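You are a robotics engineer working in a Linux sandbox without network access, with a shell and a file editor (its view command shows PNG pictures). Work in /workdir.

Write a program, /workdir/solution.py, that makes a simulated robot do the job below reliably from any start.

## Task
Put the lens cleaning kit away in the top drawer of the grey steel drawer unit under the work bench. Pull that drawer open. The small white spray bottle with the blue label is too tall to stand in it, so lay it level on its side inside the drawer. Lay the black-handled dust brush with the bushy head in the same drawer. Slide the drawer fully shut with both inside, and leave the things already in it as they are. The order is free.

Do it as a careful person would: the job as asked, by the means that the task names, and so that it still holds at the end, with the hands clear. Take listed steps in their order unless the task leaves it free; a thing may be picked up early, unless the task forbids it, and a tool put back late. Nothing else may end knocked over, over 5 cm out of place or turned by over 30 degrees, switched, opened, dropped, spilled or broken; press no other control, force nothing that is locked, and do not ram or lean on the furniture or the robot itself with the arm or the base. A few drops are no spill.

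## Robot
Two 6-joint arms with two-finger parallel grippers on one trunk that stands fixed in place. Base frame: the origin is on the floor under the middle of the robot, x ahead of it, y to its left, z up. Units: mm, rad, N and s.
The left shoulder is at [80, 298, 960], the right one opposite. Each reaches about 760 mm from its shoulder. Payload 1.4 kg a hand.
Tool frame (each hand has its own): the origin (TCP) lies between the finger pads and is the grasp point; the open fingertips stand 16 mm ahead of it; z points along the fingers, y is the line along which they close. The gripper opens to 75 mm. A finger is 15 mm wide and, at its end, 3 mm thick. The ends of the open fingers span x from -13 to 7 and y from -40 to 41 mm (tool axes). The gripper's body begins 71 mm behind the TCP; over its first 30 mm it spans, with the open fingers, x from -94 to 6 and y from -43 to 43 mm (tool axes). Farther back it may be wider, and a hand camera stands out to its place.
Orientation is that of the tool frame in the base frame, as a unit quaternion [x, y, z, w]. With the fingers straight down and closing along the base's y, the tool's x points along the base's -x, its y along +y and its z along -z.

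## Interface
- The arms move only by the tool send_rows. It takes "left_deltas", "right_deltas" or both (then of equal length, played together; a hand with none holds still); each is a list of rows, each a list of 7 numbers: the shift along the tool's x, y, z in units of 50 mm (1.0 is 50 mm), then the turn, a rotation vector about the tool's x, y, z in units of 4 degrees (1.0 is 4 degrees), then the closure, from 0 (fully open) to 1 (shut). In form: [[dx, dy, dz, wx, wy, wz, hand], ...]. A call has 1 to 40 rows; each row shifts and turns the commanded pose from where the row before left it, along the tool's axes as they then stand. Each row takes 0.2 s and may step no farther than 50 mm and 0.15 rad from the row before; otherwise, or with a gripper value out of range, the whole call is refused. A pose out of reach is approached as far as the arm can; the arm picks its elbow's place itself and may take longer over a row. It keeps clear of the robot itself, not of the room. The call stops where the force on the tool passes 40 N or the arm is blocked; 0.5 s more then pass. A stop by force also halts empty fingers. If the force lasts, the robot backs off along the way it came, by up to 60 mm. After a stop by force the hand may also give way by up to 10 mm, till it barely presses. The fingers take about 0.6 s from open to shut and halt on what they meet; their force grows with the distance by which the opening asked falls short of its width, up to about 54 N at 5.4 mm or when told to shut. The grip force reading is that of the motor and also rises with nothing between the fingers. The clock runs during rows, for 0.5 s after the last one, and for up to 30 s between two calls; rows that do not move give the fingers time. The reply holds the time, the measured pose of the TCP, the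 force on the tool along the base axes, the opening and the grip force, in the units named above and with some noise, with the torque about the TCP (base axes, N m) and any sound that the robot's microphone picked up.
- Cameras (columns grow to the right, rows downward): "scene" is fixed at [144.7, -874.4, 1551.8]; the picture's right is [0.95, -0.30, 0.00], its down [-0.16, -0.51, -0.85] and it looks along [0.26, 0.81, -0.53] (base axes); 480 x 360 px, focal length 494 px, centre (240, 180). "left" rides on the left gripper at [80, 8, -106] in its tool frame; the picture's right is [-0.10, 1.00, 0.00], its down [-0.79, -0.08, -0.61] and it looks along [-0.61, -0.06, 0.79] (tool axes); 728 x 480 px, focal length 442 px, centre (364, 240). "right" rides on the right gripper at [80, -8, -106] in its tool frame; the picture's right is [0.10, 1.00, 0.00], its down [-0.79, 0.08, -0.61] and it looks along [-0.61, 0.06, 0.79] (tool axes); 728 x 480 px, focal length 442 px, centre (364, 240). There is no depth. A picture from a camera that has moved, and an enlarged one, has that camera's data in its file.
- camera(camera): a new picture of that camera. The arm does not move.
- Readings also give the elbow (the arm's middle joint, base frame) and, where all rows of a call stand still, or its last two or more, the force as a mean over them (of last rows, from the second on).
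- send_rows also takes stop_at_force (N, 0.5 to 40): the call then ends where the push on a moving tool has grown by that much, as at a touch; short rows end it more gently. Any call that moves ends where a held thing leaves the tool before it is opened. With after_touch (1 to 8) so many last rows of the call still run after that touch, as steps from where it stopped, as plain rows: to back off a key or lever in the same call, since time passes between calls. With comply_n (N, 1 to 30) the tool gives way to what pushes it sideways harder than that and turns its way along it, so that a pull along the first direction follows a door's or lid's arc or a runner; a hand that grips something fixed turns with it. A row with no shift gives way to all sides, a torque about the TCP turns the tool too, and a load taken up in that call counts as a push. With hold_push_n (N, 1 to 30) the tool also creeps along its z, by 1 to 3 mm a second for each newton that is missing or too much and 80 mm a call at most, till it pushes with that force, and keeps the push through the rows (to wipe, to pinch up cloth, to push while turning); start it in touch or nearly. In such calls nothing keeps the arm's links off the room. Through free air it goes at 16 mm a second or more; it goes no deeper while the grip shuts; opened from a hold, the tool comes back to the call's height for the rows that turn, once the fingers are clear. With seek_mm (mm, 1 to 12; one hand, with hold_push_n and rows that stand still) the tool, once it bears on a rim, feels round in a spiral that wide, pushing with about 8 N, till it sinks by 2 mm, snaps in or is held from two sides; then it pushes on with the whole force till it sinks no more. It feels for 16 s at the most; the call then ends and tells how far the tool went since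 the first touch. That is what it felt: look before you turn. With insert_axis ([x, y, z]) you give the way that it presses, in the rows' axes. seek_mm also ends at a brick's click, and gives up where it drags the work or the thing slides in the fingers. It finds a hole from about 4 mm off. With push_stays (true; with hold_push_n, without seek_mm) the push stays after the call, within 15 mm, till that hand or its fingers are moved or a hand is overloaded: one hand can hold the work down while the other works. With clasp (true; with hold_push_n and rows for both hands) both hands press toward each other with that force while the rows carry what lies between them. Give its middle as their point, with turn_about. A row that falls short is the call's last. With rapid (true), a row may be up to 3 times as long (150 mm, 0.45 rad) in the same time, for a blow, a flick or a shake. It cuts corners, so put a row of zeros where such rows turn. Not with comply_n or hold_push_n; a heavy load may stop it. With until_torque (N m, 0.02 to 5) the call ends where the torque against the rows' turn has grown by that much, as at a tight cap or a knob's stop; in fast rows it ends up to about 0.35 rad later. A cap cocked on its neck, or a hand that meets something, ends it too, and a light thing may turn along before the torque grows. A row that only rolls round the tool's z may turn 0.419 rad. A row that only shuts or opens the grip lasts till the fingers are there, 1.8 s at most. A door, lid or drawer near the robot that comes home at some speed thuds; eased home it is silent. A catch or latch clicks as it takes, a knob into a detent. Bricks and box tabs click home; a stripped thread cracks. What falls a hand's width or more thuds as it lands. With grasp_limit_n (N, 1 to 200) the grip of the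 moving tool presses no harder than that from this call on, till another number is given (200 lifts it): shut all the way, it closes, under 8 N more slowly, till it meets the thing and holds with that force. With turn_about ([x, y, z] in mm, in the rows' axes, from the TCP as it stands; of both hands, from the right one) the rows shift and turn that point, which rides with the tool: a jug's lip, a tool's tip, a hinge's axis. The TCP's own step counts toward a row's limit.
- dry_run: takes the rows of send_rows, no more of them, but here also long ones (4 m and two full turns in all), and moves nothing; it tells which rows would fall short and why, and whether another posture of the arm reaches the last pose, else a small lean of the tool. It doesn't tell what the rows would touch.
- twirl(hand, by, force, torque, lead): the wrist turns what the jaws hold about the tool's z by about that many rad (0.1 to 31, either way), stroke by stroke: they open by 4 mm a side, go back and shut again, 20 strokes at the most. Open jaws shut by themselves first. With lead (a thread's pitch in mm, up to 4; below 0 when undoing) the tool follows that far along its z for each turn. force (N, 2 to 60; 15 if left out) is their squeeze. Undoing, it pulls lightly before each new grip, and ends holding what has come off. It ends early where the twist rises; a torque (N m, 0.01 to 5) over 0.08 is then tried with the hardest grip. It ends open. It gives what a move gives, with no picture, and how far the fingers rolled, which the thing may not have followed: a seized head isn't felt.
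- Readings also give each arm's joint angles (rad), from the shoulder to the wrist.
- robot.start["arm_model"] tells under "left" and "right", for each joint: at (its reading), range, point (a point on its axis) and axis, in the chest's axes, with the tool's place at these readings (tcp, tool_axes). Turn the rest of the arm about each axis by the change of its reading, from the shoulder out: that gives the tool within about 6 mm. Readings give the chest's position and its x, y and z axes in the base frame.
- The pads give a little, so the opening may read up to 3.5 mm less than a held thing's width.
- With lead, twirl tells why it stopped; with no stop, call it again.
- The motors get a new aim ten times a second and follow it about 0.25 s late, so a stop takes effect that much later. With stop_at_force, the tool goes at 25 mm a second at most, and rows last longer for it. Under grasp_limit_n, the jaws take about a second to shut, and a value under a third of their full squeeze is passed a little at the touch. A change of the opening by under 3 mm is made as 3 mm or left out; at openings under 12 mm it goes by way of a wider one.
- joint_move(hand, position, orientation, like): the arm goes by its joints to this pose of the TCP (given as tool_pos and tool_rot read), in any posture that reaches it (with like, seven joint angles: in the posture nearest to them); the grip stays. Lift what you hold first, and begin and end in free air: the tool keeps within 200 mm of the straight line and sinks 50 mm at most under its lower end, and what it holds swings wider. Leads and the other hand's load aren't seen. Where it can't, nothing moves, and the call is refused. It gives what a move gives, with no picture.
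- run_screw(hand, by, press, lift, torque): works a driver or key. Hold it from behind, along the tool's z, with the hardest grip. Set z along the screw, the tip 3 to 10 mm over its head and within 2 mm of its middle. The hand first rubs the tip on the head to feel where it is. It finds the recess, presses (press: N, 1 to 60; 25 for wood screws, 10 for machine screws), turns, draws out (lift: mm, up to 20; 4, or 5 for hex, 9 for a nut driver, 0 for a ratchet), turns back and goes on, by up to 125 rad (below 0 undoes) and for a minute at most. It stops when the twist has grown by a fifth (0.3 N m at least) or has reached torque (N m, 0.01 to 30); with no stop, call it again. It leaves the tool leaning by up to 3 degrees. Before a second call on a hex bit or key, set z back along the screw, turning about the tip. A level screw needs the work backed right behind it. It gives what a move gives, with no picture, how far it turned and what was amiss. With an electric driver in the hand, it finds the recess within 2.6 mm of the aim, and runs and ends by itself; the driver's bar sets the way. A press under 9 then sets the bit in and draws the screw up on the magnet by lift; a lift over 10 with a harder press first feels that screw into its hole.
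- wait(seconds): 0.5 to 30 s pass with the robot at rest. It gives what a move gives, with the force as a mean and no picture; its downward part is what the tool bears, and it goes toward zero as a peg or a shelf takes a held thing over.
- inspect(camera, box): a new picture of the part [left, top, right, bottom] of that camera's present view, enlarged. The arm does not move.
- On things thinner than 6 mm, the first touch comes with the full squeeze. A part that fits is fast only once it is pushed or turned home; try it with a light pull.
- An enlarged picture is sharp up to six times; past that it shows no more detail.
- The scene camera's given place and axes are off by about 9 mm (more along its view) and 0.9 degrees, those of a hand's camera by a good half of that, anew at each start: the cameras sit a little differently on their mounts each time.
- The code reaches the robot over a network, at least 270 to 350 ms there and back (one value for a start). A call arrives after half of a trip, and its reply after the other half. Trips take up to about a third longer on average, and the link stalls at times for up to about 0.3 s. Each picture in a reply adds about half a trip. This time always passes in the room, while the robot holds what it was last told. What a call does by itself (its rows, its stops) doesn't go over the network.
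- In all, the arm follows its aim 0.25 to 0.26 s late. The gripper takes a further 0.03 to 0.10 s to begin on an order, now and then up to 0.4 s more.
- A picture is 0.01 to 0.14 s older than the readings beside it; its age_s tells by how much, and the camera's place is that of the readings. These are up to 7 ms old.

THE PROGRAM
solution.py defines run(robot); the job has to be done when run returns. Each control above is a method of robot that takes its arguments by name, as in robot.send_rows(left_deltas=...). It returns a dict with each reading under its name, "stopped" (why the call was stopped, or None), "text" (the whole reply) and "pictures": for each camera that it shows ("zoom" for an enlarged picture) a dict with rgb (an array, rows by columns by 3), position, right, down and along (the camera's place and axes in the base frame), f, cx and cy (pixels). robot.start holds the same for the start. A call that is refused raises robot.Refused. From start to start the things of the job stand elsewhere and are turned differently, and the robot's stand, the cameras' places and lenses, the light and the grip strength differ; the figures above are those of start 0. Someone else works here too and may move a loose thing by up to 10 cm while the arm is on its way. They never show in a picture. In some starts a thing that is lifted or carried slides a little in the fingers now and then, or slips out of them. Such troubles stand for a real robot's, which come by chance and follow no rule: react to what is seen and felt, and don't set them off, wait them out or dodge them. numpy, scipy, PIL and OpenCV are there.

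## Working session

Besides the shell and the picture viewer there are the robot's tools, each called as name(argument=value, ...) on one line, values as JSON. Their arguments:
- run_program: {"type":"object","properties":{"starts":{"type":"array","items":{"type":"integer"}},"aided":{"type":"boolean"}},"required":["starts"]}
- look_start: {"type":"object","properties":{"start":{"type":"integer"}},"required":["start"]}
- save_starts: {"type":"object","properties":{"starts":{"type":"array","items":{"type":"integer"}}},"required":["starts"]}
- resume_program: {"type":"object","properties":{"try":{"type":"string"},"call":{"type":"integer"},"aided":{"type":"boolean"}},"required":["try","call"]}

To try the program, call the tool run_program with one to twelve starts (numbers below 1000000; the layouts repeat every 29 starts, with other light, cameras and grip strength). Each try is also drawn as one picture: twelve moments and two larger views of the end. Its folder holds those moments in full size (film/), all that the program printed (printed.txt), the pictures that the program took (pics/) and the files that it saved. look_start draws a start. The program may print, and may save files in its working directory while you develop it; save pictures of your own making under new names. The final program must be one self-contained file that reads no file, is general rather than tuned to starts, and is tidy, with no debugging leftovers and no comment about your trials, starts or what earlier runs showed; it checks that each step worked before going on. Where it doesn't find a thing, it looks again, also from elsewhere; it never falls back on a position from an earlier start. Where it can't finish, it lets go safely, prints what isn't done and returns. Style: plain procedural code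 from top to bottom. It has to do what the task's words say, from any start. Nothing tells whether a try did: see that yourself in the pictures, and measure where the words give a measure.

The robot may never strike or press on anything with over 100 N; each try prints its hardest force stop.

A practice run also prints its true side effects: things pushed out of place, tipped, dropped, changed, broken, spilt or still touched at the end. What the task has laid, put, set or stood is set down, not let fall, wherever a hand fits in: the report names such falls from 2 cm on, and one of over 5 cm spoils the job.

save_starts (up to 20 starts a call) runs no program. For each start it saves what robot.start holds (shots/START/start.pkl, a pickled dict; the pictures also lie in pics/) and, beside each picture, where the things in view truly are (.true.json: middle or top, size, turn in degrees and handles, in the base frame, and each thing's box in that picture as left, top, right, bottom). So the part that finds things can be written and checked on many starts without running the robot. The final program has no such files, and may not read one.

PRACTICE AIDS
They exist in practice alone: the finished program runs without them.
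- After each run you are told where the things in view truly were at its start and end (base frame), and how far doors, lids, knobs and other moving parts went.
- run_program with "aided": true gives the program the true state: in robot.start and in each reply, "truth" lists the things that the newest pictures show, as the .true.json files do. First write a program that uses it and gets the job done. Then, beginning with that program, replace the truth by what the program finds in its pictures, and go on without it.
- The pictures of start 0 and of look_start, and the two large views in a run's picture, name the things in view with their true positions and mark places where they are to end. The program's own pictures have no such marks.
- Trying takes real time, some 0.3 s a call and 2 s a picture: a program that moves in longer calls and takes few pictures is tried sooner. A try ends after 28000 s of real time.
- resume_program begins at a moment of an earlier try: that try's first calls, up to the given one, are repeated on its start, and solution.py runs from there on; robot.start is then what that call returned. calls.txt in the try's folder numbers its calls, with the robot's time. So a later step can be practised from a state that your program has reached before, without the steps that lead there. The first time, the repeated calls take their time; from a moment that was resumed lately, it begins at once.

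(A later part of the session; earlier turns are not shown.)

```bash
cd /workdir && cat src/e_looking.py src/f_steps.py
```

```text
# ---------------------------------------------------------------- looking

CELL = 4


def look(w, name):
    reply = w["robot"].camera(camera=name)
    view = make_view(w, name, reply["pictures"][name])
    view["surfaces"] = surface_tones(w, view)
    log_view(w, view, reply)
    return view


def well_seen(w, hand, cameras, points, slant):
    """Which points a hand's camera sees well inside its picture, from within that slant of straight above."""
    blocks = furniture() + drawer_blocks(w["opening"]) + trunk_blocks(w["base"]) + arm_blocks(w, OTHER[hand])
    steep = unit(cameras[..., None, :3, 3] - points)[..., 2] > np.cos(slant)
    return in_sight(w["lens"][hand], cameras, points, blocks) & steep


def best_viewpoint(w, hand, points, distances, slant, used, variety, axis):
    """The tool pose from which a hand's camera best sees the points.

    Unused postures and a sight across the axis are preferred.
    """
    aims = points[w["rng"].integers(len(points), size=(3, 20000))].mean(0)
    heading, roll, tilt, away = w["rng"].uniform((0, 0, 0, distances[0]), (2 * np.pi, 2 * np.pi, slant, distances[1]), (20000, 4)).T
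    cameras = aimed(*aims.T, heading, tilt) @ frame(z=-away, yaw=roll) @ frame(roll=-14 * DEG)
    q = joints_for(w, hand, cameras @ inv(w["mount"][hand]))
    room = leeway(w, hand, q, room_blocks(w) + arm_blocks(w, OTHER[hand]))
    if room.max() < 35:
        return -np.inf, None
    cameras, q, away, room = (values[room >= 35][:700] for values in (cameras, q, away, room))
    novelty = [norm((q - view["joints"]) * (2, 2, 2, 1, 1, 0.5), axis=1) for view in used if view["name"] == hand]
    score = (100 * well_seen(w, hand, cameras, points[::len(points) // 120 + 1], slant).mean(1) + 0.3 * np.minimum(room, 55)
             - 0.04 * away - 2 * norm(q - joints_now(w, hand), axis=1) + variety * np.min(novelty + [0 * away + 3], 0)
             - 40 * (unit(cameras[:, :3, 3] - points.mean(0)) @ axis) ** 2)
    return score.max(), cameras[score.argmax()] @ inv(w["mount"][hand])


def look_at(w, hands, points, distances, slant, used=(), variety=5, axis=(0, 0, 0)):
    """A view of the points, by whichever of the hands is better placed."""
    for _ in range(3):
        choices = [best_viewpoint(w, hand, points, distances, slant, used, variety, axis) + (hand,) for hand in hands]
        _, tool, hand = max(choices, key=lambda choice: choice[0])
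        distances, slant = (distances[0], distances[1] + 80), slant + 10 * DEG
        if tool is None:
            continue
        try:
            w["gap"][hand] = 75
            travel(w, hand, tool)
            return look(w, hand)
        except Trouble as trouble:
            print(f"Going to look: {trouble}.")
    raise Trouble("no hand gets to where it could look")


def find_stand(w):
    """Find the bench and the drawers, if need be with the hands raised and turned to look elsewhere."""
    views = [make_view(w, name, picture) for name, picture in w["robot"].start["pictures"].items()]
    for turn in (0.7, -1.4, 2.0, -2.6, None):
        if find_furniture(w, views):
            return
        if turn is None:
            raise Trouble("the drawer unit isn't to be seen")
        for hand in HANDS:
            slide(w, hand, frame(z=20) @ tool_pose(w, hand) @ frame(yaw=turn))
        views = [look(w, name) for name in ("scene",) + HANDS]


def calibrate(w):
    """Look at the drawers from several postures of each arm, to learn the stand and the arms' errors."""
    edges = furniture_edges()
    points = edges[(edges[:, 9] != WOOD_SIDE) & (edges[:, 2] > 300), :3]
    for hand in HANDS:
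        used, locked = [], 0
        while locked < 4 and len(used) < 8:
            used.append(look_at(w, [hand], points, (350, 620), 85 * DEG, used, 14))
            if lock_on(w, used[-1], edges, 2.5 * DEG, 12, 3):
                w["views"].append(used[-1])
                adjust(w)
                locked += 1
            log(w, "calibrated", hand, locked, [round(float(misfit(w, v) @ misfit(w, v))) for v in w["views"]])
        if locked < 2:
            raise Trouble(f"the {hand} camera doesn't make out the drawers")
        park(w, hand)
    w["views"] = [view for view in w["views"] if norm(misfit(w, view)) < 7]
    adjust(w)
    log(w, "found", hand)


def examine(w, hands, name, pose, used=()):
    """Look closely at a thing till it shows where it was expected, and note its place; if it doesn't, forget its place."""
    used = list(used)
    for _ in range(3):
        points = np.concatenate([points_along(name, frame(*shift) @ pose) for shift in zip(*grid((-20, 20), (-20, 20)))])
        used.append(look_at(w, hands, points, (230, 420), (65 if stands(pose) else 50) * DEG, used, 3, pose[:3, 0]))
        expected, pose = pose, find_thing(w, used[-1], name, [pose])
        log(w, "examined", used[-1]["name"], name, None if pose is None else pose[:3, 3] - expected[:3, 3])
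        if alike(expected, pose, 35):
            w["things"][name] = pose
            return
        w["things"].pop(name, None)
        if pose is None:
            return


def locate(w, near=None):
    """Look around till the places of both things are known: first over the bench or near a point, then everywhere."""
    spots, used = surfaces(w, 35) + (0, 0, 25), []
    spots = spots[spots[:, 0] < 260]
    unseen = spots[:, 2] > BENCH_TOP if near is None else norm(spots[:, :2] - near[:2], axis=1) < 190
    while len(w["things"]) < len(SPHERES):
        missing = [name for name in SPHERES if name not in w["things"]]
        if len(used) == 12:
            raise Trouble(f"the {missing[0]} can't be found")
        if unseen.sum() < 12 or len(used) == 3:
            unseen[:] = True
        view = look_at(w, HANDS, spots[unseen], (300, 520), 55 * DEG, used)
        used.append(view)
        unseen &= ~well_seen(w, view["name"], camera_of(w, view), spots, 55 * DEG)
        for name in missing:
            pose = find_thing(w, view, name)
            if pose is not None:
                examine(w, HANDS, name, pose, [view])
        log(w, "survey", view["name"], unseen.mean(), list(w["things"]))


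def floor_points(w):
    x, y = np.meshgrid(np.arange(DRAWER_INSIDE - w["opening"], 45, CELL), np.arange(-DRAWER_SIDE, DRAWER_SIDE + 1, CELL),
                       indexing="ij")
    return np.dstack([x, y, 0 * x + DRAWER_FLOOR + 3])


def map_floor(w):
    """Look into the open drawer, and note for each cell of its floor how far the bare floor reaches around it."""
    cells, used = floor_points(w), []
    seen, taken = np.zeros((2,) + cells.shape[:2], bool)
    while len(used) < 2 or len(used) < 5 and seen.mean() < 0.85:
        view = look_at(w, HANDS, cells[~seen] if len(used) != 1 else cells.reshape(-1, 3), (330, 520), 55 * DEG, used)
        used.append(view)
        camera = camera_of(w, view)
        visible = in_sight(view, camera, cells, solids(w) + trunk_blocks(w["base"]))
        if visible.sum() > 300:
            light = sample(view["light"], project(view, camera, cells))
            light[~visible] = np.median(light[visible])
            taken |= visible & ~seen & (light < median_filter(light, 35) - 0.4)
            seen |= visible
    patch = np.ones((5, 5), np.uint8)
    taken = cv2.morphologyEx(taken.astype(np.uint8), cv2.MORPH_OPEN, patch) | cv2.erode((~seen).astype(np.uint8), patch, iterations=2)
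    w["floor"] = CELL * cv2.distanceTransform(np.pad(1 - taken[1:-1, 1:-1], 1), cv2.DIST_L2, 5)
    log(w, "floor", view["name"], len(used), seen.mean() * 100, w["floor"].max())


def opening_by_label(w):
    """How far the drawer stands out, by its label against those of the drawers under it; or None."""
    edges, used = furniture_edges(), []
    edges = edges[(edges[:, 2] < GAP_HEIGHTS[1] + 1) | (edges[:, 9] == WOOD_SIDE)]
    openings = np.arange(-8, 140)
    labels = np.array([label_edges(FRONT - opening, LABEL_HEIGHTS[0]) for opening in openings])
    expected = labels[abs(openings - min(w["opening"], 120) - 10) == 10].reshape(-1, 10)
    points = np.r_[expected, expected, edges[edges[:, 2] < BENCH_UNDER][::3]][:, :3]
    for _ in range(4):
        view = look_at(w, HANDS, points, (330, 520), 85 * DEG, used)
        used.append(view)
        if lock_on(w, view, edges, 0.9 * DEG, 6, 3):
            likeness = np.array([np.minimum(edge_profiles(view, view["camera"], label, 1)[2].mean(1), 1).mean()
                                 for label in labels])
            log(w, "label", view["name"], openings[likeness.argmax()], 100 * likeness.max())
            if likeness.max() > 0.4:
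                return max(float(openings[likeness.argmax()]), 0)
    return None


def opening_by_front(w):
    """How far the drawer stands out, by where the wooden floor begins beyond its front, seen from above; or None."""
    openings, used = np.arange(70, 400), []
    x, y = np.meshgrid(FRONT - openings, np.arange(-225, 226, 10), indexing="ij")
    expected = box_points(FRONT - max(w["opening"], 110) + np.array((-50, 50)), (-200, 200), (DRAWER_RIM, DRAWER_RIM))
    for _ in range(3):
        view = look_at(w, HANDS, expected, (300, 520), 50 * DEG, used)
        used.append(view)
        camera = camera_of(w, view)
        outline = np.dstack([x, y, np.where(camera[0, 3] < x, GAP_HEIGHTS[1], DRAWER_RIM)])
        visible = in_sight(view, camera, outline, furniture()[:2] + trunk_blocks(w["base"]))
        warmth, both = sample(view["warmth"], project(view, camera, outline)), visible[8:] & visible[:-8]
        step = (np.clip(warmth[8:] - warmth[:-8], -0.15, 0.15) * both).sum(1) / np.maximum(both.sum(1), 15)
        step = gaussian_filter1d(step, 2)
        log(w, "front", view["name"], openings[step.argmax() + 4], 1000 * step.max(), "expected", w["opening"])
        if step.max() > 0.08:
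            return float(openings[step.argmax() + 4])
    return None


# ---------------------------------------------------------------- the drawer

def drawer_holds():
    """Ways to hold the shut drawer, each with the fingers' gap, the width of what they grip, rows of
    tool poses and how awkward these are. The hand can roll along a row without letting go."""
    tilts = np.arange(30, 91, 10) * DEG
    roll, y, yaw, tilt = (values.reshape(-1, len(tilts)) for values in
                          grid((-np.pi / 2, np.pi / 2), (-30, 0, 30), np.arange(-40, 41, 10) * DEG, tilts))
    on_handle = frame(-2, y, HANDLE_HEIGHT, 0, np.pi / 2 - tilt) @ frame(yaw=yaw, roll=roll) @ frame(pitch=np.pi / 2)
    by_handle = 40, 10, on_handle, 10 * abs(yaw) + 0.1 * abs(y) + 15 * abs(tilt - 55 * DEG).clip(0.2) - 3
    y, heading, tilt = (values[:, None] for values in
                        grid(np.arange(-120, 121, 40), (-np.pi / 2, np.pi / 2), np.arange(-30, 31, 15) * DEG))
    on_front = aimed((FRONT + DRAWER_INSIDE) / 2, y, DRAWER_RIM - 8, heading, tilt)
    return by_handle, (60, DRAWER_INSIDE - FRONT, on_front, 0.04 * abs(y) + 8 * abs(tilt))


def drawer_ways(w, hand, hold, openings):
    """For each of the openings in turn, the roomiest way up to it with that hold, and its room."""
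    gap, _, grips, awkward = hold
    things = [one for name in SPHERES for one in thing_blocks(w, name) if one[2] > DRAWER_RIM]
    tables, ways = [], []
    for opening in openings:
        poses, blocks = frame(-opening) @ grips, furniture() + drawer_blocks(opening) + things
        front = box_points((-opening, FRONT - opening), (-HALF_WIDTH, HALF_WIDTH), (DRAWER_FLOOR, DRAWER_RIM))
        most = min(25, distance(front, trunk_blocks(w["base"])).min() - 10)
        held = np.minimum(room_at(w, hand, poses, blocks, gap, tips=20), most) - awkward
        off = np.minimum(room_at(w, hand, poses @ frame(z=-BACK_OFF), blocks, gap), most) - awkward
        tables.append(np.minimum(held, maximum_filter1d(tables[-1], 3) if tables else off))
        ending = np.minimum(tables[-1], off)
        row, column = np.unravel_index(ending.argmax(), ending.shape)
        chosen = [column]
        for table in tables[-2::-1]:
            near = np.clip(chosen[0] + np.array([0, -1, 1]), 0, grips.shape[1] - 1)
            chosen.insert(0, near[np.minimum(table[row, near], ending.max()).argmax()])
        ways.append((ending.max(), frame(-openings[:len(chosen)]) @ grips[row, chosen]))
    return ways


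def plan_stroke(w, goal):
    """The hand, hold and way that bring the drawer nearest to that opening."""
    openings = np.linspace(w["opening"], goal, int(abs(goal - w["opening"]) / 20) + 2)
    plans = [(len(way) + min(room, 14) + (len(way) == len(openings)) * 3 + room / 10, hand, hold, way)
             for hold in drawer_holds() for hand in HANDS
             for room, way in drawer_ways(w, hand, hold, openings)[1:] if room > 6]
    if not plans:
        raise Trouble("no hand can move the drawer any farther")
    return max(plans, key=lambda plan: plan[0])[1:]


def note_opening(w, opening):
    """The drawer now stands out that far, and what lies in it has gone along."""
    for name, pose in w["things"].items():
        if pose[2, 3] < DRAWER_RIM:
            w["things"][name] = frame(w["opening"] - opening) @ pose
    w["opening"] = opening


def measure_opening(w):
    for method in (opening_by_label, opening_by_front)[::1 if w["opening"] < 100 else -1]:
        opening = method(w)
        if opening is not None:
            note_opening(w, opening)
            return


def stroke(w, goal, press):
    """Take hold of the drawer, move it toward that opening, and let go. At its stop, press on by `press` mm."""
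    hand, (gap, width, _, _), way = plan_stroke(w, goal)
    log(w, "stroke", hand, width, way[0][:3, 3], way[-1][:3, 3])
    park(w, OTHER[hand])
    w["gap"][hand] = gap
    travel(w, hand, way[0] @ frame(z=-BACK_OFF))
    try:
        slide(w, hand, way[0] @ frame(z=-BACK_OFF), within=5)
        slide(w, hand, way[0], 10, within=4)
        if abs(set_gap(w, hand, 0, grasp_limit_n=200) - width) > 6:
            raise Trouble("the fingers missed the drawer")
        start = tool_pose(w, hand)
        log(w, "gripped", hand, start[:3, 3] - way[0][:3, 3])
        way = frame(*(start[:3, 3] - way[0][:3, 3])) @ way
        path = np.concatenate([line(a, b, 12, 0.07) for a, b in zip(way, way[1:])])
        left = w["opening"] - (path[:, 0, 3] - start[0, 3])
        stopped = (left > 25).any() and play(w, hand, path[left > 25])
        log(w, "moved", hand, tool_pose(w, hand)[:3, 3] - path[-1][:3, 3])
        if not stopped and left[-1] < 25:
            creep(w, hand, (2, 0, 0), 80, press)
        elif not stopped:
            play(w, hand, line(tool_pose(w, hand), frame(path[-1, 0, 3] - tool_pose(w, hand)[0, 3]) @ tool_pose(w, hand), 8))
        note_opening(w, max(w["opening"] - (tool_pose(w, hand)[0, 3] - start[0, 3]), 0))
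    finally:
        ease(w, hand)
        log(w, "eased", hand, w["opening"])
        set_gap(w, hand, gap)
        draw_back(w, hand, tool_pose(w, hand) @ frame(z=-BACK_OFF))


def move_drawer(w, goal, within):
    """Move the drawer to within so many mm of that opening, stroke by stroke, looking at it after each."""
    press = 6
    for _ in range(7):
        try:
            stroke(w, goal, press)
        except Trouble as trouble:
            print(f"Moving the drawer: {trouble}.")
        press += 10 * (w["opening"] < 25)
        measure_opening(w)
        if abs(w["opening"] - goal) < within:
            return


# ---------------------------------------------------------------- putting a thing away

def load_of(name, grip):
    """The spheres over a thing in the tool's frame, when the tool has that pose on it."""
    spheres = np.array(SPHERES[name], float)
    return list(np.c_[apply(inv(grip), spheres[:, :3]), spheres[:, 3]])


def tips_height(tools, gap):
    """How high the lowest corner of the fingers is."""
    return apply(tools, np.c_[np.stack(grid((-11, 7), (-gap / 2 - 3, gap / 2 + 3)), 1), [16] * 4])[..., 2].min(-1)


def surface_under(pose):
    return BENCH_TOP if pose[2, 3] > BENCH_TOP else DRAWER_FLOOR


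def floor_room(w, name, poses):
    """How far a thing in these poses is from the drawer's walls and from what was in the drawer before."""
    spheres = np.array(SPHERES[name])
    cells = (apply(poses, spheres[:, :3])[..., :2] - (DRAWER_INSIDE - w["opening"], -DRAWER_SIDE)) / CELL
    return (sample(w["floor"], cells[..., ::-1]) - spheres[:, 3]).min(-1)


def best_berth(w, hand, name, grip):
    """The roomiest pose for the thing in the drawer, when it is held with that grip."""
    x, y, yaw, roll = grid(np.arange(DRAWER_INSIDE + 45 - w["opening"], -40, 20), np.arange(-170, 171, 20),
                           np.arange(0, 360, 22.5) * DEG, (0, -0.2, 0.2))
    berths = frame(x, y, DRAWER_FLOOR + LYING_HEIGHT[name], yaw, 0, roll)
    blocks, gap, load = room_blocks(w, name), DIAMETER[name] + 16, load_of(name, grip)
    walls = [one for one in blocks if one[2] + one[5] + one[8] > DRAWER_FLOOR]
    score = np.minimum(floor_room(w, name, berths) - 5, 35)
    for lift, among in ((0, walls), (ABOVE_BERTH, blocks), (ABOVE_BERTH / 2, blocks), (15, walls)):
        good = score > max(score.max() - 40, -10)
        room = room_at(w, hand, frame(z=lift) @ berths[good] @ grip, among, gap, load)
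        score[good], score[~good] = np.minimum(score[good], room), -99
    score -= 25 * abs(roll) + 4 * abs(np.sin(yaw)) + 3 * abs(np.sin(2 * yaw))
    return score.max(), berths[score.argmax()]


def best_take(w, hand, name, grip):
    """The roomiest tool pose that takes the thing with that grip.

    A thing that lies far off is taken with the hand leaning over it, and turned from its line; the fingers turn it in.
    """
    pose = w["things"][name]
    if stands(pose):
        roll = np.arange(-180, 180, 5) * DEG
        tools, awkward = pose @ frame(roll=roll) @ grip, 0
    else:
        roll, yaw = grid(np.arange(-49, 50, 7) * DEG, np.arange(-44, 45, 11) * DEG * (name == BRUSH))
        tools = pose @ frame(yaw=yaw, roll=roll) @ grip
        tools[:, 2, 3] += surface_under(pose) - tips_height(tools, DIAMETER[name])
        awkward = 12 * abs(roll) + 60 * np.maximum(abs(roll) - 22 * DEG, 0) + 25 * abs(yaw)
    blocks, gap, load = room_blocks(w, name), OPEN_GAP[name], load_of(name, grip)
    score = np.minimum.reduce([room_at(w, hand, frame(z=0 if stands(pose) else 14) @ tools, blocks, gap, load, 25),
                               room_at(w, hand, before_taking(pose, tools), blocks),
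                               room_at(w, hand, frame(z=LIFT) @ tools, blocks, gap)])
    score = np.where(score > 0, np.minimum(score, 30), -99) - awkward - norm(joints_for(w, hand, tools) - joints_now(w, hand), axis=1)
    return score.max(), tools[score.argmax()]


def before_taking(pose, tools):
    """Where the tool waits before it takes a thing in that pose."""
    return tools @ frame(z=-ABOVE_THING) if stands(pose) else frame(z=35) @ tools @ frame(z=35 - ABOVE_THING)


def plan_transfer(w, name):
    """The hand and the grip with which the thing is best both taken and laid down."""
    standing = stands(w["things"][name])
    tilts = np.array((20, 25, 32, 40, 48) if standing else (0, 12, 24, 36, 45)) * DEG
    plans = []
    for along, heading, tilt in zip(*grid((0, 14) if standing else (0, 15, -45), (0, np.pi), np.union1d(tilts, -tilts))):
        grip = aimed(along, 0, 0, heading, tilt) @ frame(z=0 if name == BOTTLE else -6)
        plans += [(best_take(w, hand, name, grip)[0], 10 * abs(tilt) + abs(along) / (4 if standing else 2), hand, grip) for hand in HANDS]
    best = (-80, None, None)
    for room, awkward, hand, grip in sorted(plans, key=lambda plan: plan[1] - plan[0]):
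        if room - awkward > best[0] + 1:
            room = min(room, best_berth(w, hand, name, grip)[0] + 8)
            best = max(best, (room - awkward, hand, grip), key=lambda plan: plan[0])
    return best
```

```bash
cd /workdir && cat src/g_run.py src/z_dev.py; cat dev/ev.py dev/ds.py dev/vw.py dev/ed.py dev/lg.sh dev/cl.py
```

```text
def close_in(w, name):
    """Bring an open hand just before the thing, and see from there that it still is in its place.

    Tells the hand, its pose for taking the thing, and the grip.
    """
    doubted = False
    for _ in range(7):
        pose = w["things"][name]
        hand, grip = plan_transfer(w, name)[1:]
        if hand is None:
            raise Trouble(f"no hand can reach the {name}")
        park(w, OTHER[hand])
        examine(w, [hand], name, pose)
        if not alike(pose, w["things"].get(name), 20):
            doubted = False
            locate(w, pose[:3, 3])
            continue
        pose = w["things"][name]
        room, tool = best_take(w, hand, name, grip)
        log(w, "plan", hand, name, room, "along", grip[0, 3], "tilt", np.arcsin(grip[0, 2]) / DEG, "lean", np.arcsin(tool[2, 1]) / DEG, "off", np.arcsin(tool[:3, 1] @ pose[:3, 0]) / DEG)
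        if room < -90:
            continue
        travel(w, hand, before_taking(pose, tool))
        slide(w, hand, before_taking(pose, tool))
        seen, clear, share = fit_thing(w, look(w, hand), name, pose, 6)
        log(w, "closed in", hand, (seen - pose)[:3, 3] @ tool[:3, :3], 100 * clear, 100 * share)
        if clear > 0.4 and share > 0.25 and alike(pose, seen, 18):
            return hand, tool @ frame(y=(seen - pose)[:3, 3] @ tool[:3, 1] / 2), grip
        if doubted:
            return hand, tool, grip
        doubted = True
    raise Trouble(f"the {name} doesn't stay in its place")


def check_hold(w, hand, name):
    if not GRIP_WIDTH[name][0] < w["now"][hand + "_grip_width"] < GRIP_WIDTH[name][1]:
        raise Trouble(f"the {name} isn't between the fingers")


def touch_down(w, hand, tool):
    """Lower the tool from above to about that pose, till it or its load rests. Tells how far above the pose that is."""
    slide(w, hand, frame(z=35) @ tool)
    slide(w, hand, frame(z=9) @ tool, 9)
    creep(w, hand, (0, 0, -3), tool_pose(w, hand)[2, 3] - tool[2, 3] + 14, 8)
    return tool_pose(w, hand)[2, 3] - tool[2, 3]


def grasp(w, hand, name, tool, squeeze):
    """From just before the thing, go on to that pose and shut the fingers on it."""
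    pose, gap = w["things"][name], OPEN_GAP[name]
    w["gap"][hand] = gap
    if stands(pose):
        slide(w, hand, tool, 11, within=4)
    else:
        height = touch_down(w, hand, frame(z=surface_under(pose) - tips_height(tool, gap)) @ tool)
        log(w, "touched", hand, height)
        if height > 10:
            raise Trouble(f"the fingers didn't get down beside the {name}")
        here, gaps = tool_pose(w, hand), np.linspace(gap, DIAMETER[name] + 4, 7)[1:]
        play(w, hand, [frame(z=tips_height(here, gap) - tips_height(here, one)) @ here for one in gaps], gaps,
             grasp_limit_n=squeeze)
    set_gap(w, hand, 0, grasp_limit_n=squeeze)
    log(w, "gripped", hand, tool_pose(w, hand)[:3, 3] - tool[:3, 3])
    check_hold(w, hand, name)
    ease(w, hand)


def way_nearer(w, hand, name):
    """A shift that brings a thing on the bench toward the shoulder, and keeps it off the bench's edges."""
    points = points_along(name, w["things"][name])[:, :2]
    way = 100 * unit(shoulder(w, hand)[:2, 3] - points.mean(0))
    return np.maximum(way, np.minimum((BENCH_EDGE + 35, BENCH_END + 35) - points.min(0), 0))


def take(w, name):
    """Take the thing and lift it. Tells with which hand and grip.

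    What lies too far off for a firm grip is first held lightly and drawn nearer over the bench.
    """
    for draws_left in (2, 1, 0):
        hand, tool, grip = close_in(w, name)
        pose, way = w["things"][name], way_nearer(w, hand, name)
        firm = abs(tool[2, 1]) < np.sin(25 * DEG) and abs(grip[0, 3]) < 25
        if firm or not draws_left or norm(way) < 25 or surface_under(pose) != BENCH_TOP:
            break
        grasp(w, hand, name, tool, LIGHT_SQUEEZE)
        slide(w, hand, frame(*way, 2) @ tool_pose(w, hand), 10, within=15)
        log(w, "drawn", hand, way)
        creep(w, hand, (0, 0, -3), 15, 6)
        w["things"][name] = frame(*way) @ pose
        release(w, hand, name, ABOVE_THING)
    grasp(w, hand, name, tool, SQUEEZE)
    grip = frame((inv(pose) @ tool_pose(w, hand))[0, 3] - (inv(pose) @ tool)[0, 3]) @ grip
    w["held"][hand] = name, grip, tool_pose(w, hand)
    w["lifted"].add(name)
    draw_back(w, hand, frame(z=LIFT) @ tool_pose(w, hand))
    check_hold(w, hand, name)
    return hand, grip


def lay_down(w, hand, name, grip):
    """Carry the thing into the drawer, lower it till it lies on the floor, let go, and look at it."""
    room, berth = best_berth(w, hand, name, grip)
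    log(w, "berth", hand, room, berth[:3, 3], np.arctan2(berth[1, 0], berth[0, 0]) / DEG)
    if room < -5:
        raise Trouble(f"there is no room for the {name} in the drawer")
    tool = berth @ grip
    tool[2, 3] += max(DRAWER_FLOOR - tips_height(tool, DIAMETER[name]), 0)
    travel(w, hand, frame(z=ABOVE_BERTH) @ tool, name, load_of(name, grip))
    check_hold(w, hand, name)
    slide(w, hand, frame(z=ABOVE_BERTH) @ tool)
    height = touch_down(w, hand, tool)
    log(w, "touched", hand, height)
    check_hold(w, hand, name)
    if height > 22:
        raise Trouble(f"the {name} didn't get down to the drawer's floor")
    w["things"][name] = berth
    release(w, hand, name, ABOVE_BERTH)
    examine(w, HANDS, name, berth)
    locate(w, berth[:3, 3])


def release(w, hand, name, lift):
    """Open the fingers a little, rise straight up, and open them wide."""
    ease(w, hand)
    set_gap(w, hand, DIAMETER[name] + 16)
    w["held"].pop(hand, None)
    draw_back(w, hand, frame(z=lift) @ tool_pose(w, hand))
    set_gap(w, hand, 75)


def free_hands(w):
    """After trouble: set back what a hand still holds, and draw open hands away from what they are near."""
    for hand in HANDS:
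        if hand in w["held"] and set_gap(w, hand, 0) > 3:
            name, grip, taken_at = w["held"][hand]
            if tool_pose(w, hand)[2, 3] < DRAWER_RIM:
                draw_back(w, hand, frame(z=DRAWER_RIM + 30 - tool_pose(w, hand)[2, 3]) @ tool_pose(w, hand))
            travel(w, hand, frame(z=LIFT) @ taken_at, name, load_of(name, grip))
            touch_down(w, hand, taken_at)
        w["held"].pop(hand, None)
        if w["gap"][hand] < 75 or room_at(w, hand, tool_pose(w, hand)[None], room_blocks(w))[0] < 10:
            ease(w, hand)
            set_gap(w, hand, 75)
            ways = [tool_pose(w, hand) @ frame(z=-60), frame(z=60) @ tool_pose(w, hand), tool_pose(w, hand)]
            room = room_at(w, hand, np.array(ways), furniture() + drawer_blocks(w["opening"]))
            draw_back(w, hand, ways[np.minimum(room, 15).argmax()])


def lies_in_drawer(w, name):
    pose = w["things"].get(name)
    return pose is not None and pose[2, 3] < DRAWER_RIM and not stands(pose) and floor_room(w, name, pose) > -12


def put_away(w, name):
    """Carry the thing into the drawer; after trouble, find it anew and try again."""
    for _ in range(6):
        try:
            hand, grip = take(w, name)
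            lay_down(w, hand, name, grip)
        except Trouble as trouble:
            print(f"Putting the {name} away: {trouble}.")
            log(w, "TROUBLE", "left", trouble)
            near = min((tool_pose(w, hand)[:3, 3] for hand in HANDS), key=lambda point: norm(point - (0, 0, 700)))
            free_hands(w)
            w["things"].pop(name, None)
            locate(w, near)
        if lies_in_drawer(w, name):
            return
    raise Trouble(f"the {name} doesn't get into the drawer")


def run(robot):
    w = new_world(robot)
    try:
        find_stand(w)
        log(w, "found", "left")
        calibrate(w)
        move_drawer(w, WIDE_OPEN, 40)
        if w["opening"] < 220:
            raise Trouble("the drawer doesn't open")
        map_floor(w)
        locate(w)
        put_away(w, BOTTLE)
        put_away(w, BRUSH)
        move_drawer(w, 0, SHUT)
        if w["opening"] >= SHUT:
            raise Trouble("the drawer doesn't shut")
    except (Trouble, robot.Refused) as trouble:
        undone = [f"laying the {name} in the drawer" for name in SPHERES if not lies_in_drawer(w, name)]
        print(f"Giving up: {trouble}. Not done: {', '.join(undone + ['shutting the drawer on both things'])}.")
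    try:
        free_hands(w)
        for hand in HANDS:
            park(w, hand)
    except (Trouble, robot.Refused) as trouble:
        print(f"The arms stay where they are: {trouble}.")


import pickle, re, traceback
np.set_printoptions(precision=1, suppress=True, linewidth=200)
KEPT = []
LOGFILE = None


def note(*words):
    print(*words, file=LOGFILE)


def log(w, tag, hand, *more):
    r = w["now"]
    force = w["base"][:3, :3] @ r[hand + "_wrist_force"]
    extra = [l for l in r.get("text", "").split("\n") if re.search("sound|heard|stopped|short|click|thud|left the", l)]
    note(f"{r['time_s']:.0f}s", tag, hand, *[round(float(m), 1) if isinstance(m, float) else m for m in more],
          "F", force, "w", r[hand + "_grip_width"], *extra)
    LOGFILE.flush()
    if tag == "found":
        for t in w["robot"].start.get("truth", []):
            if t["name"] == "top drawer":
                h = apply(w["base"], [t["handles"][0], t["centre"]])
                note("    stand error", h[0, :2], round(np.degrees(np.arctan2(*(h[1] - h[0])[1::-1])), 1), "error",
                      *[np.r_[w["error"][n][:6] / DEG, w["error"][n][6:9]] for n in HANDS])


def log_view(w, view, reply):
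    view["truth"] = reply.get("truth", [])
    keep = {k: w[k] for k in ("base", "error", "mount", "drawn_mount", "opening")}
    keep["lifted"] = set(w["lifted"])
    picture = dict(reply["pictures"][view["name"]])
    picture["rgb"] = cv2.imencode(".png", picture["rgb"])[1]
    KEPT.append(dict(keep, name=view["name"], picture=picture, truth=view["truth"], things=dict(w["things"]), held=dict(w["held"]), caller=[f.name for f in traceback.extract_stack()[-5:-2]],
                     now={k: v for k, v in w["now"].items() if k != "pictures"}))
    note("      view", len(KEPT) - 1, view["name"], *[f'{t["name"][:6]} {apply(w["base"], [t["centre"]])[0]} {t.get("now", t.get("tilt"))}'
         for t in view["truth"] if t["name"] in ("lens cleaner spray", "dust brush", "top drawer") and "centre" in t])


def log_fit(w, name, pose, clear, share):
    note("      fit", name, pose[:3, 3], "stands" if stands(pose) else "lies", round(clear, 2), round(share, 2))


plain_run, plain_world, WORLD, CALLS = run, new_world, [], []


def new_world(robot):
    WORLD.append(plain_world(robot))
    return WORLD[-1]


class Spy:
    def __init__(self, robot):
        self.robot = robot

    def __getattr__(self, name):
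        return getattr(self.robot, name)

    def send_rows(self, **arguments):
        reply = self.robot.send_rows(**arguments)
        CALLS.append((arguments, {k: v for k, v in reply.items() if k != "pictures"}))
        return reply


def run(robot):
    global LOGFILE
    LOGFILE = open("log.txt", "w")
    CALLS.append(({}, {k: v for k, v in robot.start.items() if k != "pictures"}))
    try:
        plain_run(Spy(robot))
    except Exception:
        traceback.print_exc(file=__import__("sys").stdout)
    pickle.dump(KEPT, open("views.pkl", "wb"))
    pickle.dump(CALLS, open("calls.pkl", "wb"))
    pickle.dump({k: v for k, v in WORLD[-1].items() if k not in ("robot", "views", "lens")}, open("world.pkl", "wb"))
    LOGFILE.close()
from ds import *
if os.environ.get('ONLY'): TN={k:v for k,v in TN.items() if os.environ['ONLY'] in k}
def job(a):
    run,i=a;k=load(run)[i];w,v=view_of(k);cam=camera_of(w,v);out=[]
    w['lifted']=set(TN)
    for name in TN:
        t0=time.time();FIT.clear();p=find_thing(w,v,name);T=tpose(w,name,k['truth']);sh=share_of(w,v,name,T) if T is not None else 0
        if not FIT: continue
        pose,clear,share=FIT[-1];err=(inv(T)@pose)[:3,3] if T is not None else np.ones(3)*999
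        ang=np.degrees(np.arccos(np.clip(T[:3,0]@pose[:3,0],-1,1))) if T is not None else 99
        im=big(k['picture'],1,.8);draw_thing(im,v,cam,name,pose,(0,255,0) if p is not None else (255,0,0));c=crop(im,v,cam,pose)
        cv2.putText(c,f'{run[1:3]}.{run[9:]}:{i} {clear:.2f}',(2,175),0,.45,(255,255,0),1)
        out.append(dict(run=run,i=i,name=name,ok=p is not None,clear=clear,share=share,err=err,ang=ang,sh=sh,dt=time.time()-t0,im=c,ded='examine' in k['caller'],fd=pose[2,3]<700,dr=T is not None and T[2,3]<700))
    return out
def jobs(runs,pick=lambda k:'look_at' in k['caller'] and 'calibrate' not in k['caller'] and 'opening_by_label' not in k['caller'] and 'opening_seen' not in k['caller'] and 'opening_by_front' not in k['caller']):
    return [(run,i) for run in runs for i,k in enumerate(load(run)) if pick(k) and not(run=='014_start5' and i>21) and not (run=='012_start5' and i in(9,10))]
def report(R):
    ims=[]
    for name in TN:
        r=[x for x in R if x['name']==name];good=lambda x:norm(x['err'])<30 and x['ang']<30
        vis=[x for x in r if x['sh']>.8];print(name,'visible',len(vis),'found',sum(x['ok'] and good(x) for x in vis),'time',np.mean([x['dt'] for x in r]).round(1))
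        tp=[x for x in r if good(x) and x['sh']>.5]
        print(' dedicated',np.sort([int(100*x['clear']) for x in tp if x['ded'] and x['sh']>.99])[:25]);print(' true in drawer',np.sort([int(100*x['clear']) for x in tp if x['dr']])[:25]);print(' false in drawer',np.sort([int(100*x['clear']) for x in r if not good(x) and x['share']>.6 and x['fd']])[::-1][:25]);print(' true clear',np.sort([int(100*x['clear']) for x in tp])[:25]);print(' false clear',np.sort([int(100*x['clear']) for x in r if not good(x) and x['share']>.6])[::-1][:25])
        e=np.array([np.r_[x['err'],x['ang']] for x in tp if x['ok']]);print(' err mean',e.mean(0),'rms',np.sqrt((e**2).mean(0)),'max',abs(e).max(0))
        for x in r:
            if (x['ok'] and (norm(x['err'])>18 or x['ang']>9)) or (x['sh']>.99 and not x['ok']):
                print('  ',x['run'],x['i'],'OK' if x['ok'] else '--',round(x['clear'],2),round(x['share'],2),x['err'],round(x['ang']),'sh',round(x['sh'],1),'drawer'*bool(x['dr']));ims.append(x['im'])
    if ims: save('a',ims,8)
if __name__=='__main__':
    from multiprocessing import Pool
    R=sum(Pool(2).map(job,jobs(sys.argv[1:] or RUNS),8),[]);report(R);pickle.dump(R,open('ev.pkl','wb'))
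from vw import *
TN={BOTTLE:'lens cleaner spray',BRUSH:'dust brush'}
RUNS=['012_start1','012_start2','012_start28','012_start5','014_start5','014_start8','014_start19','014_start3','014_start6','014_start7']+[os.path.basename(os.path.dirname(f)) for f in sorted(glob.glob('/workdir/runs/015*/views.pkl'))]
GUESS=-.72
def tpose(w,name,listed):
    by={t['name']:t for t in listed if 'centre' in t};t=by.get(TN[name])
    if t is None: return None
    c=apply(w['tbase'],[t['centre']])[0];yaw=t['yaw']*DEG+np.arctan2(w['tbase'][1,0],w['tbase'][0,0])
    if name==BRUSH: return frame(c[0],c[1],(BENCH_TOP if c[2]>700 else DRAWER_FLOOR)+10 if abs(c[2]-655)>60 else c[2]-6,yaw)
    if t['tilt']<20: return frame(c[0],c[1],c[2]+3,0,-np.pi/2)
    if 'lens cleaner pump head' in by: d=apply(w['tbase'],[by['lens cleaner pump head']['centre']])[0]-c
    elif name in w['things'] and not stands(w['things'][name]): d=w['things'][name][:3,0]
    else: d=np.array([1,GUESS,0])
    return frame(*c,np.arctan2(d[1],d[0]))@frame(3)
def draw_thing(im,v,cam,name,pose,col):
    o=np.array(OUTLINES[name]);c=apply(pose,np.c_[o[:,0],0*o[:,0],SLOPES[name]*o[:,0]]);n=unit(np.cross(pose[:3,0],c-cam[:3,3]))*o[:,1:2]
    if ((c-cam[:3,3])@cam[:3,2]).min()>20: cv2.polylines(im,[np.clip(project(v,cam,np.r_[c+n,(c-n)[::-1]])*16,-1e6,1e6).astype(np.int32)],True,col,1,cv2.LINE_AA,4)
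def crop(im,v,cam,pose,half=105,size=180):
    p=project(v,cam,pose[None,:3,3])[0];s=half*v['f']/norm(pose[:3,3]-cam[:3,3]);k=size/2/s
    return cv2.warpAffine(im,np.array([[k,0,size/2-k*p[0]],[0,k,size/2-k*p[1]]]),(size,size),flags=cv2.INTER_AREA)
def share_of(w,v,name,p): return in_sight(v,camera_of(w,v),apply(p,np.array(SPHERES[name])[:,:3]),solids(w)).mean()
if __name__=='__main__':
    ims={BOTTLE:[],BRUSH:[]}
    for run in RUNS:
        for i,k in enumerate(load(run)):
            if 'look_at' not in k['caller'] or 'calibrate' in k['caller']: continue
            w,v=view_of(k);cam=camera_of(w,v)
            for name in TN:
                p=tpose(w,name,k['truth'])
                if p is None or share_of(w,v,name,p)<.8 or (run=='012_start1' and i>16) or (run=='014_start5' and i>20): continue
                c=crop(big(k['picture'],1,.8),v,cam,p);cv2.putText(c,f'{run[2]}.{run[9:]}:{i}',(2,175),0,.45,(255,255,0),1);ims[name].append(c)
    print([len(x) for x in ims.values()])
    save('a',ims[BOTTLE],8);save('b',ims[BRUSH],8)
from f2 import *
import functools
@functools.lru_cache(2)
def load(run):
    K=pickle.load(open(f'/workdir/runs/{run}/views.pkl','rb'))
    tb=inv(benchT({'top drawer':[t for k in K for t in k['truth'] if t['name']=='top drawer' and 'handles' in t][0]}))
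    for k in K:
        k['tbase']=tb
        k['picture']['rgb']=cv2.imdecode(k['picture']['rgb'],1)
        if 'error' not in k:
            f='/workdir/dev/full%s.pkl'%run.split('start')[1]
            k.update(pickle.load(open(f,'rb')) if os.path.exists(f) else dict(error=dict(AS_READ['error'],scene=np.zeros(6))))
    return K
def view_of(k):
    k.setdefault('lifted',set(SPHERES))
    w=dict(k,rng=np.random.default_rng(0),things=dict(k['things']));v=make_view(w,k['name'],k['picture']);v['truth']=k['truth'];v['surfaces']=surface_tones(w,v);return w,v
def dline(im,v,cam,a,b,col):
    X=np.linspace(a,b,20);X=X[(X-cam[:3,3])@cam[:3,2]>20]
    if len(X)>1: cv2.polylines(im,[np.clip(project(v,cam,X)*16,-1e6,1e6).astype(np.int32)],False,col,1,cv2.LINE_AA,4)
def overlay(k,g=0.7):
    w,v=view_of(k);cam=camera_of(w,v);im=big(k['picture'],1,g)
    for t in [t for t in k['truth'] if 'centre' in t]:
        c=apply(w['base'],[t['centre']])[0];yaw=t.get('yaw',0)*DEG+np.arctan2(w['base'][1,0],w['base'][0,0])
        if t['name']=='dust brush': d=np.array([np.cos(yaw),np.sin(yaw),0]);dline(im,v,cam,c-86*d,c+86*d,(0,255,0))
        if t['name']=='lens cleaner spray' and t['tilt']<20: dline(im,v,cam,c-[0,0,61],c+[0,0,82],(0,255,0))
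    o=w['opening']
    for a,b in boxedges((FRONT-o,-HALF_WIDTH,533),(DRAWER_INSIDE-o,HALF_WIDTH,DRAWER_RIM))+[((DRAWER_INSIDE-o,s*DRAWER_SIDE,z),(-25,s*DRAWER_SIDE,z)) for s in(-1,1) for z in(DRAWER_FLOOR,DRAWER_RIM)]+[((-25,-360,740),(-25,600,740))]: dline(im,v,cam,np.array(a,float),np.array(b,float),(255,0,0))
    return cv2.resize(im,(728,480)) if k['name']=='scene' else im
if __name__=='__main__':
    ims=[]
    for a in sys.argv[2:]:
        run,ix=a.split(':');K=load(run);ims+=[overlay(K[i]) for i in eval('['+ix+']')]
    save('a',ims,int(sys.argv[1]))
def sub(f,*pairs):
    f='/workdir/src/'+f+'.py';s=open(f).read()
    for a,b in pairs:
        assert s.count(a)==1,(f,a,s.count(a))
        s=s.replace(a,b)
    open(f,'w').write(s)
def cut(f,a,b,new):
    f='/workdir/src/'+f+'.py';s=open(f).read();i=s.index(a);j=s.index(b,i) if b else len(s);open(f,'w').write(s[:i]+new+s[j:])
#!/bin/bash
# brief log: lg.sh run [pattern to drop]
cut -c1-${W:-190} /workdir/runs/$1*/log.txt | grep -vE "calibrated|view [0-7] |0s found left${2:+|$2}" | sed -E 's/top dr \[[^]]*\]/dr/; s/ +/ /g'
from f2 import *
import re
run=sys.argv[1];t0,t1=float(sys.argv[2]),float(sys.argv[3])
C=pickle.load(open(glob.glob(f'/workdir/runs/{run}*/calls.pkl')[0],'rb'));w=pickle.load(open(glob.glob(f'/workdir/runs/{run}*/world.pkl')[0],'rb'))
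for i,(a,r) in enumerate(C):
    if not t0<=r['time_s']<=t1 or not a: continue
    h='left' if 'left_deltas' in a else 'right';w['now']=r;T=tool_pose(w,h)
    ex=[l[:150] for l in r['text'].split('\n') if re.search('sound|heard|stopped|short|click|thud|left the',l)]
    print(i,f"{r['time_s']:.1f}",h[0],len(a[h+'_deltas']),'cl%.2f'%a[h+'_deltas'][-1][6],T[:3,3],'z',T[:3,2]*10,'y',T[:3,1]*10,'F',w['base'][:3,:3]@r[h+'_wrist_force'],'w',r[h+'_grip_width'],'q',joints_now(w,h)*10,*ex)
```

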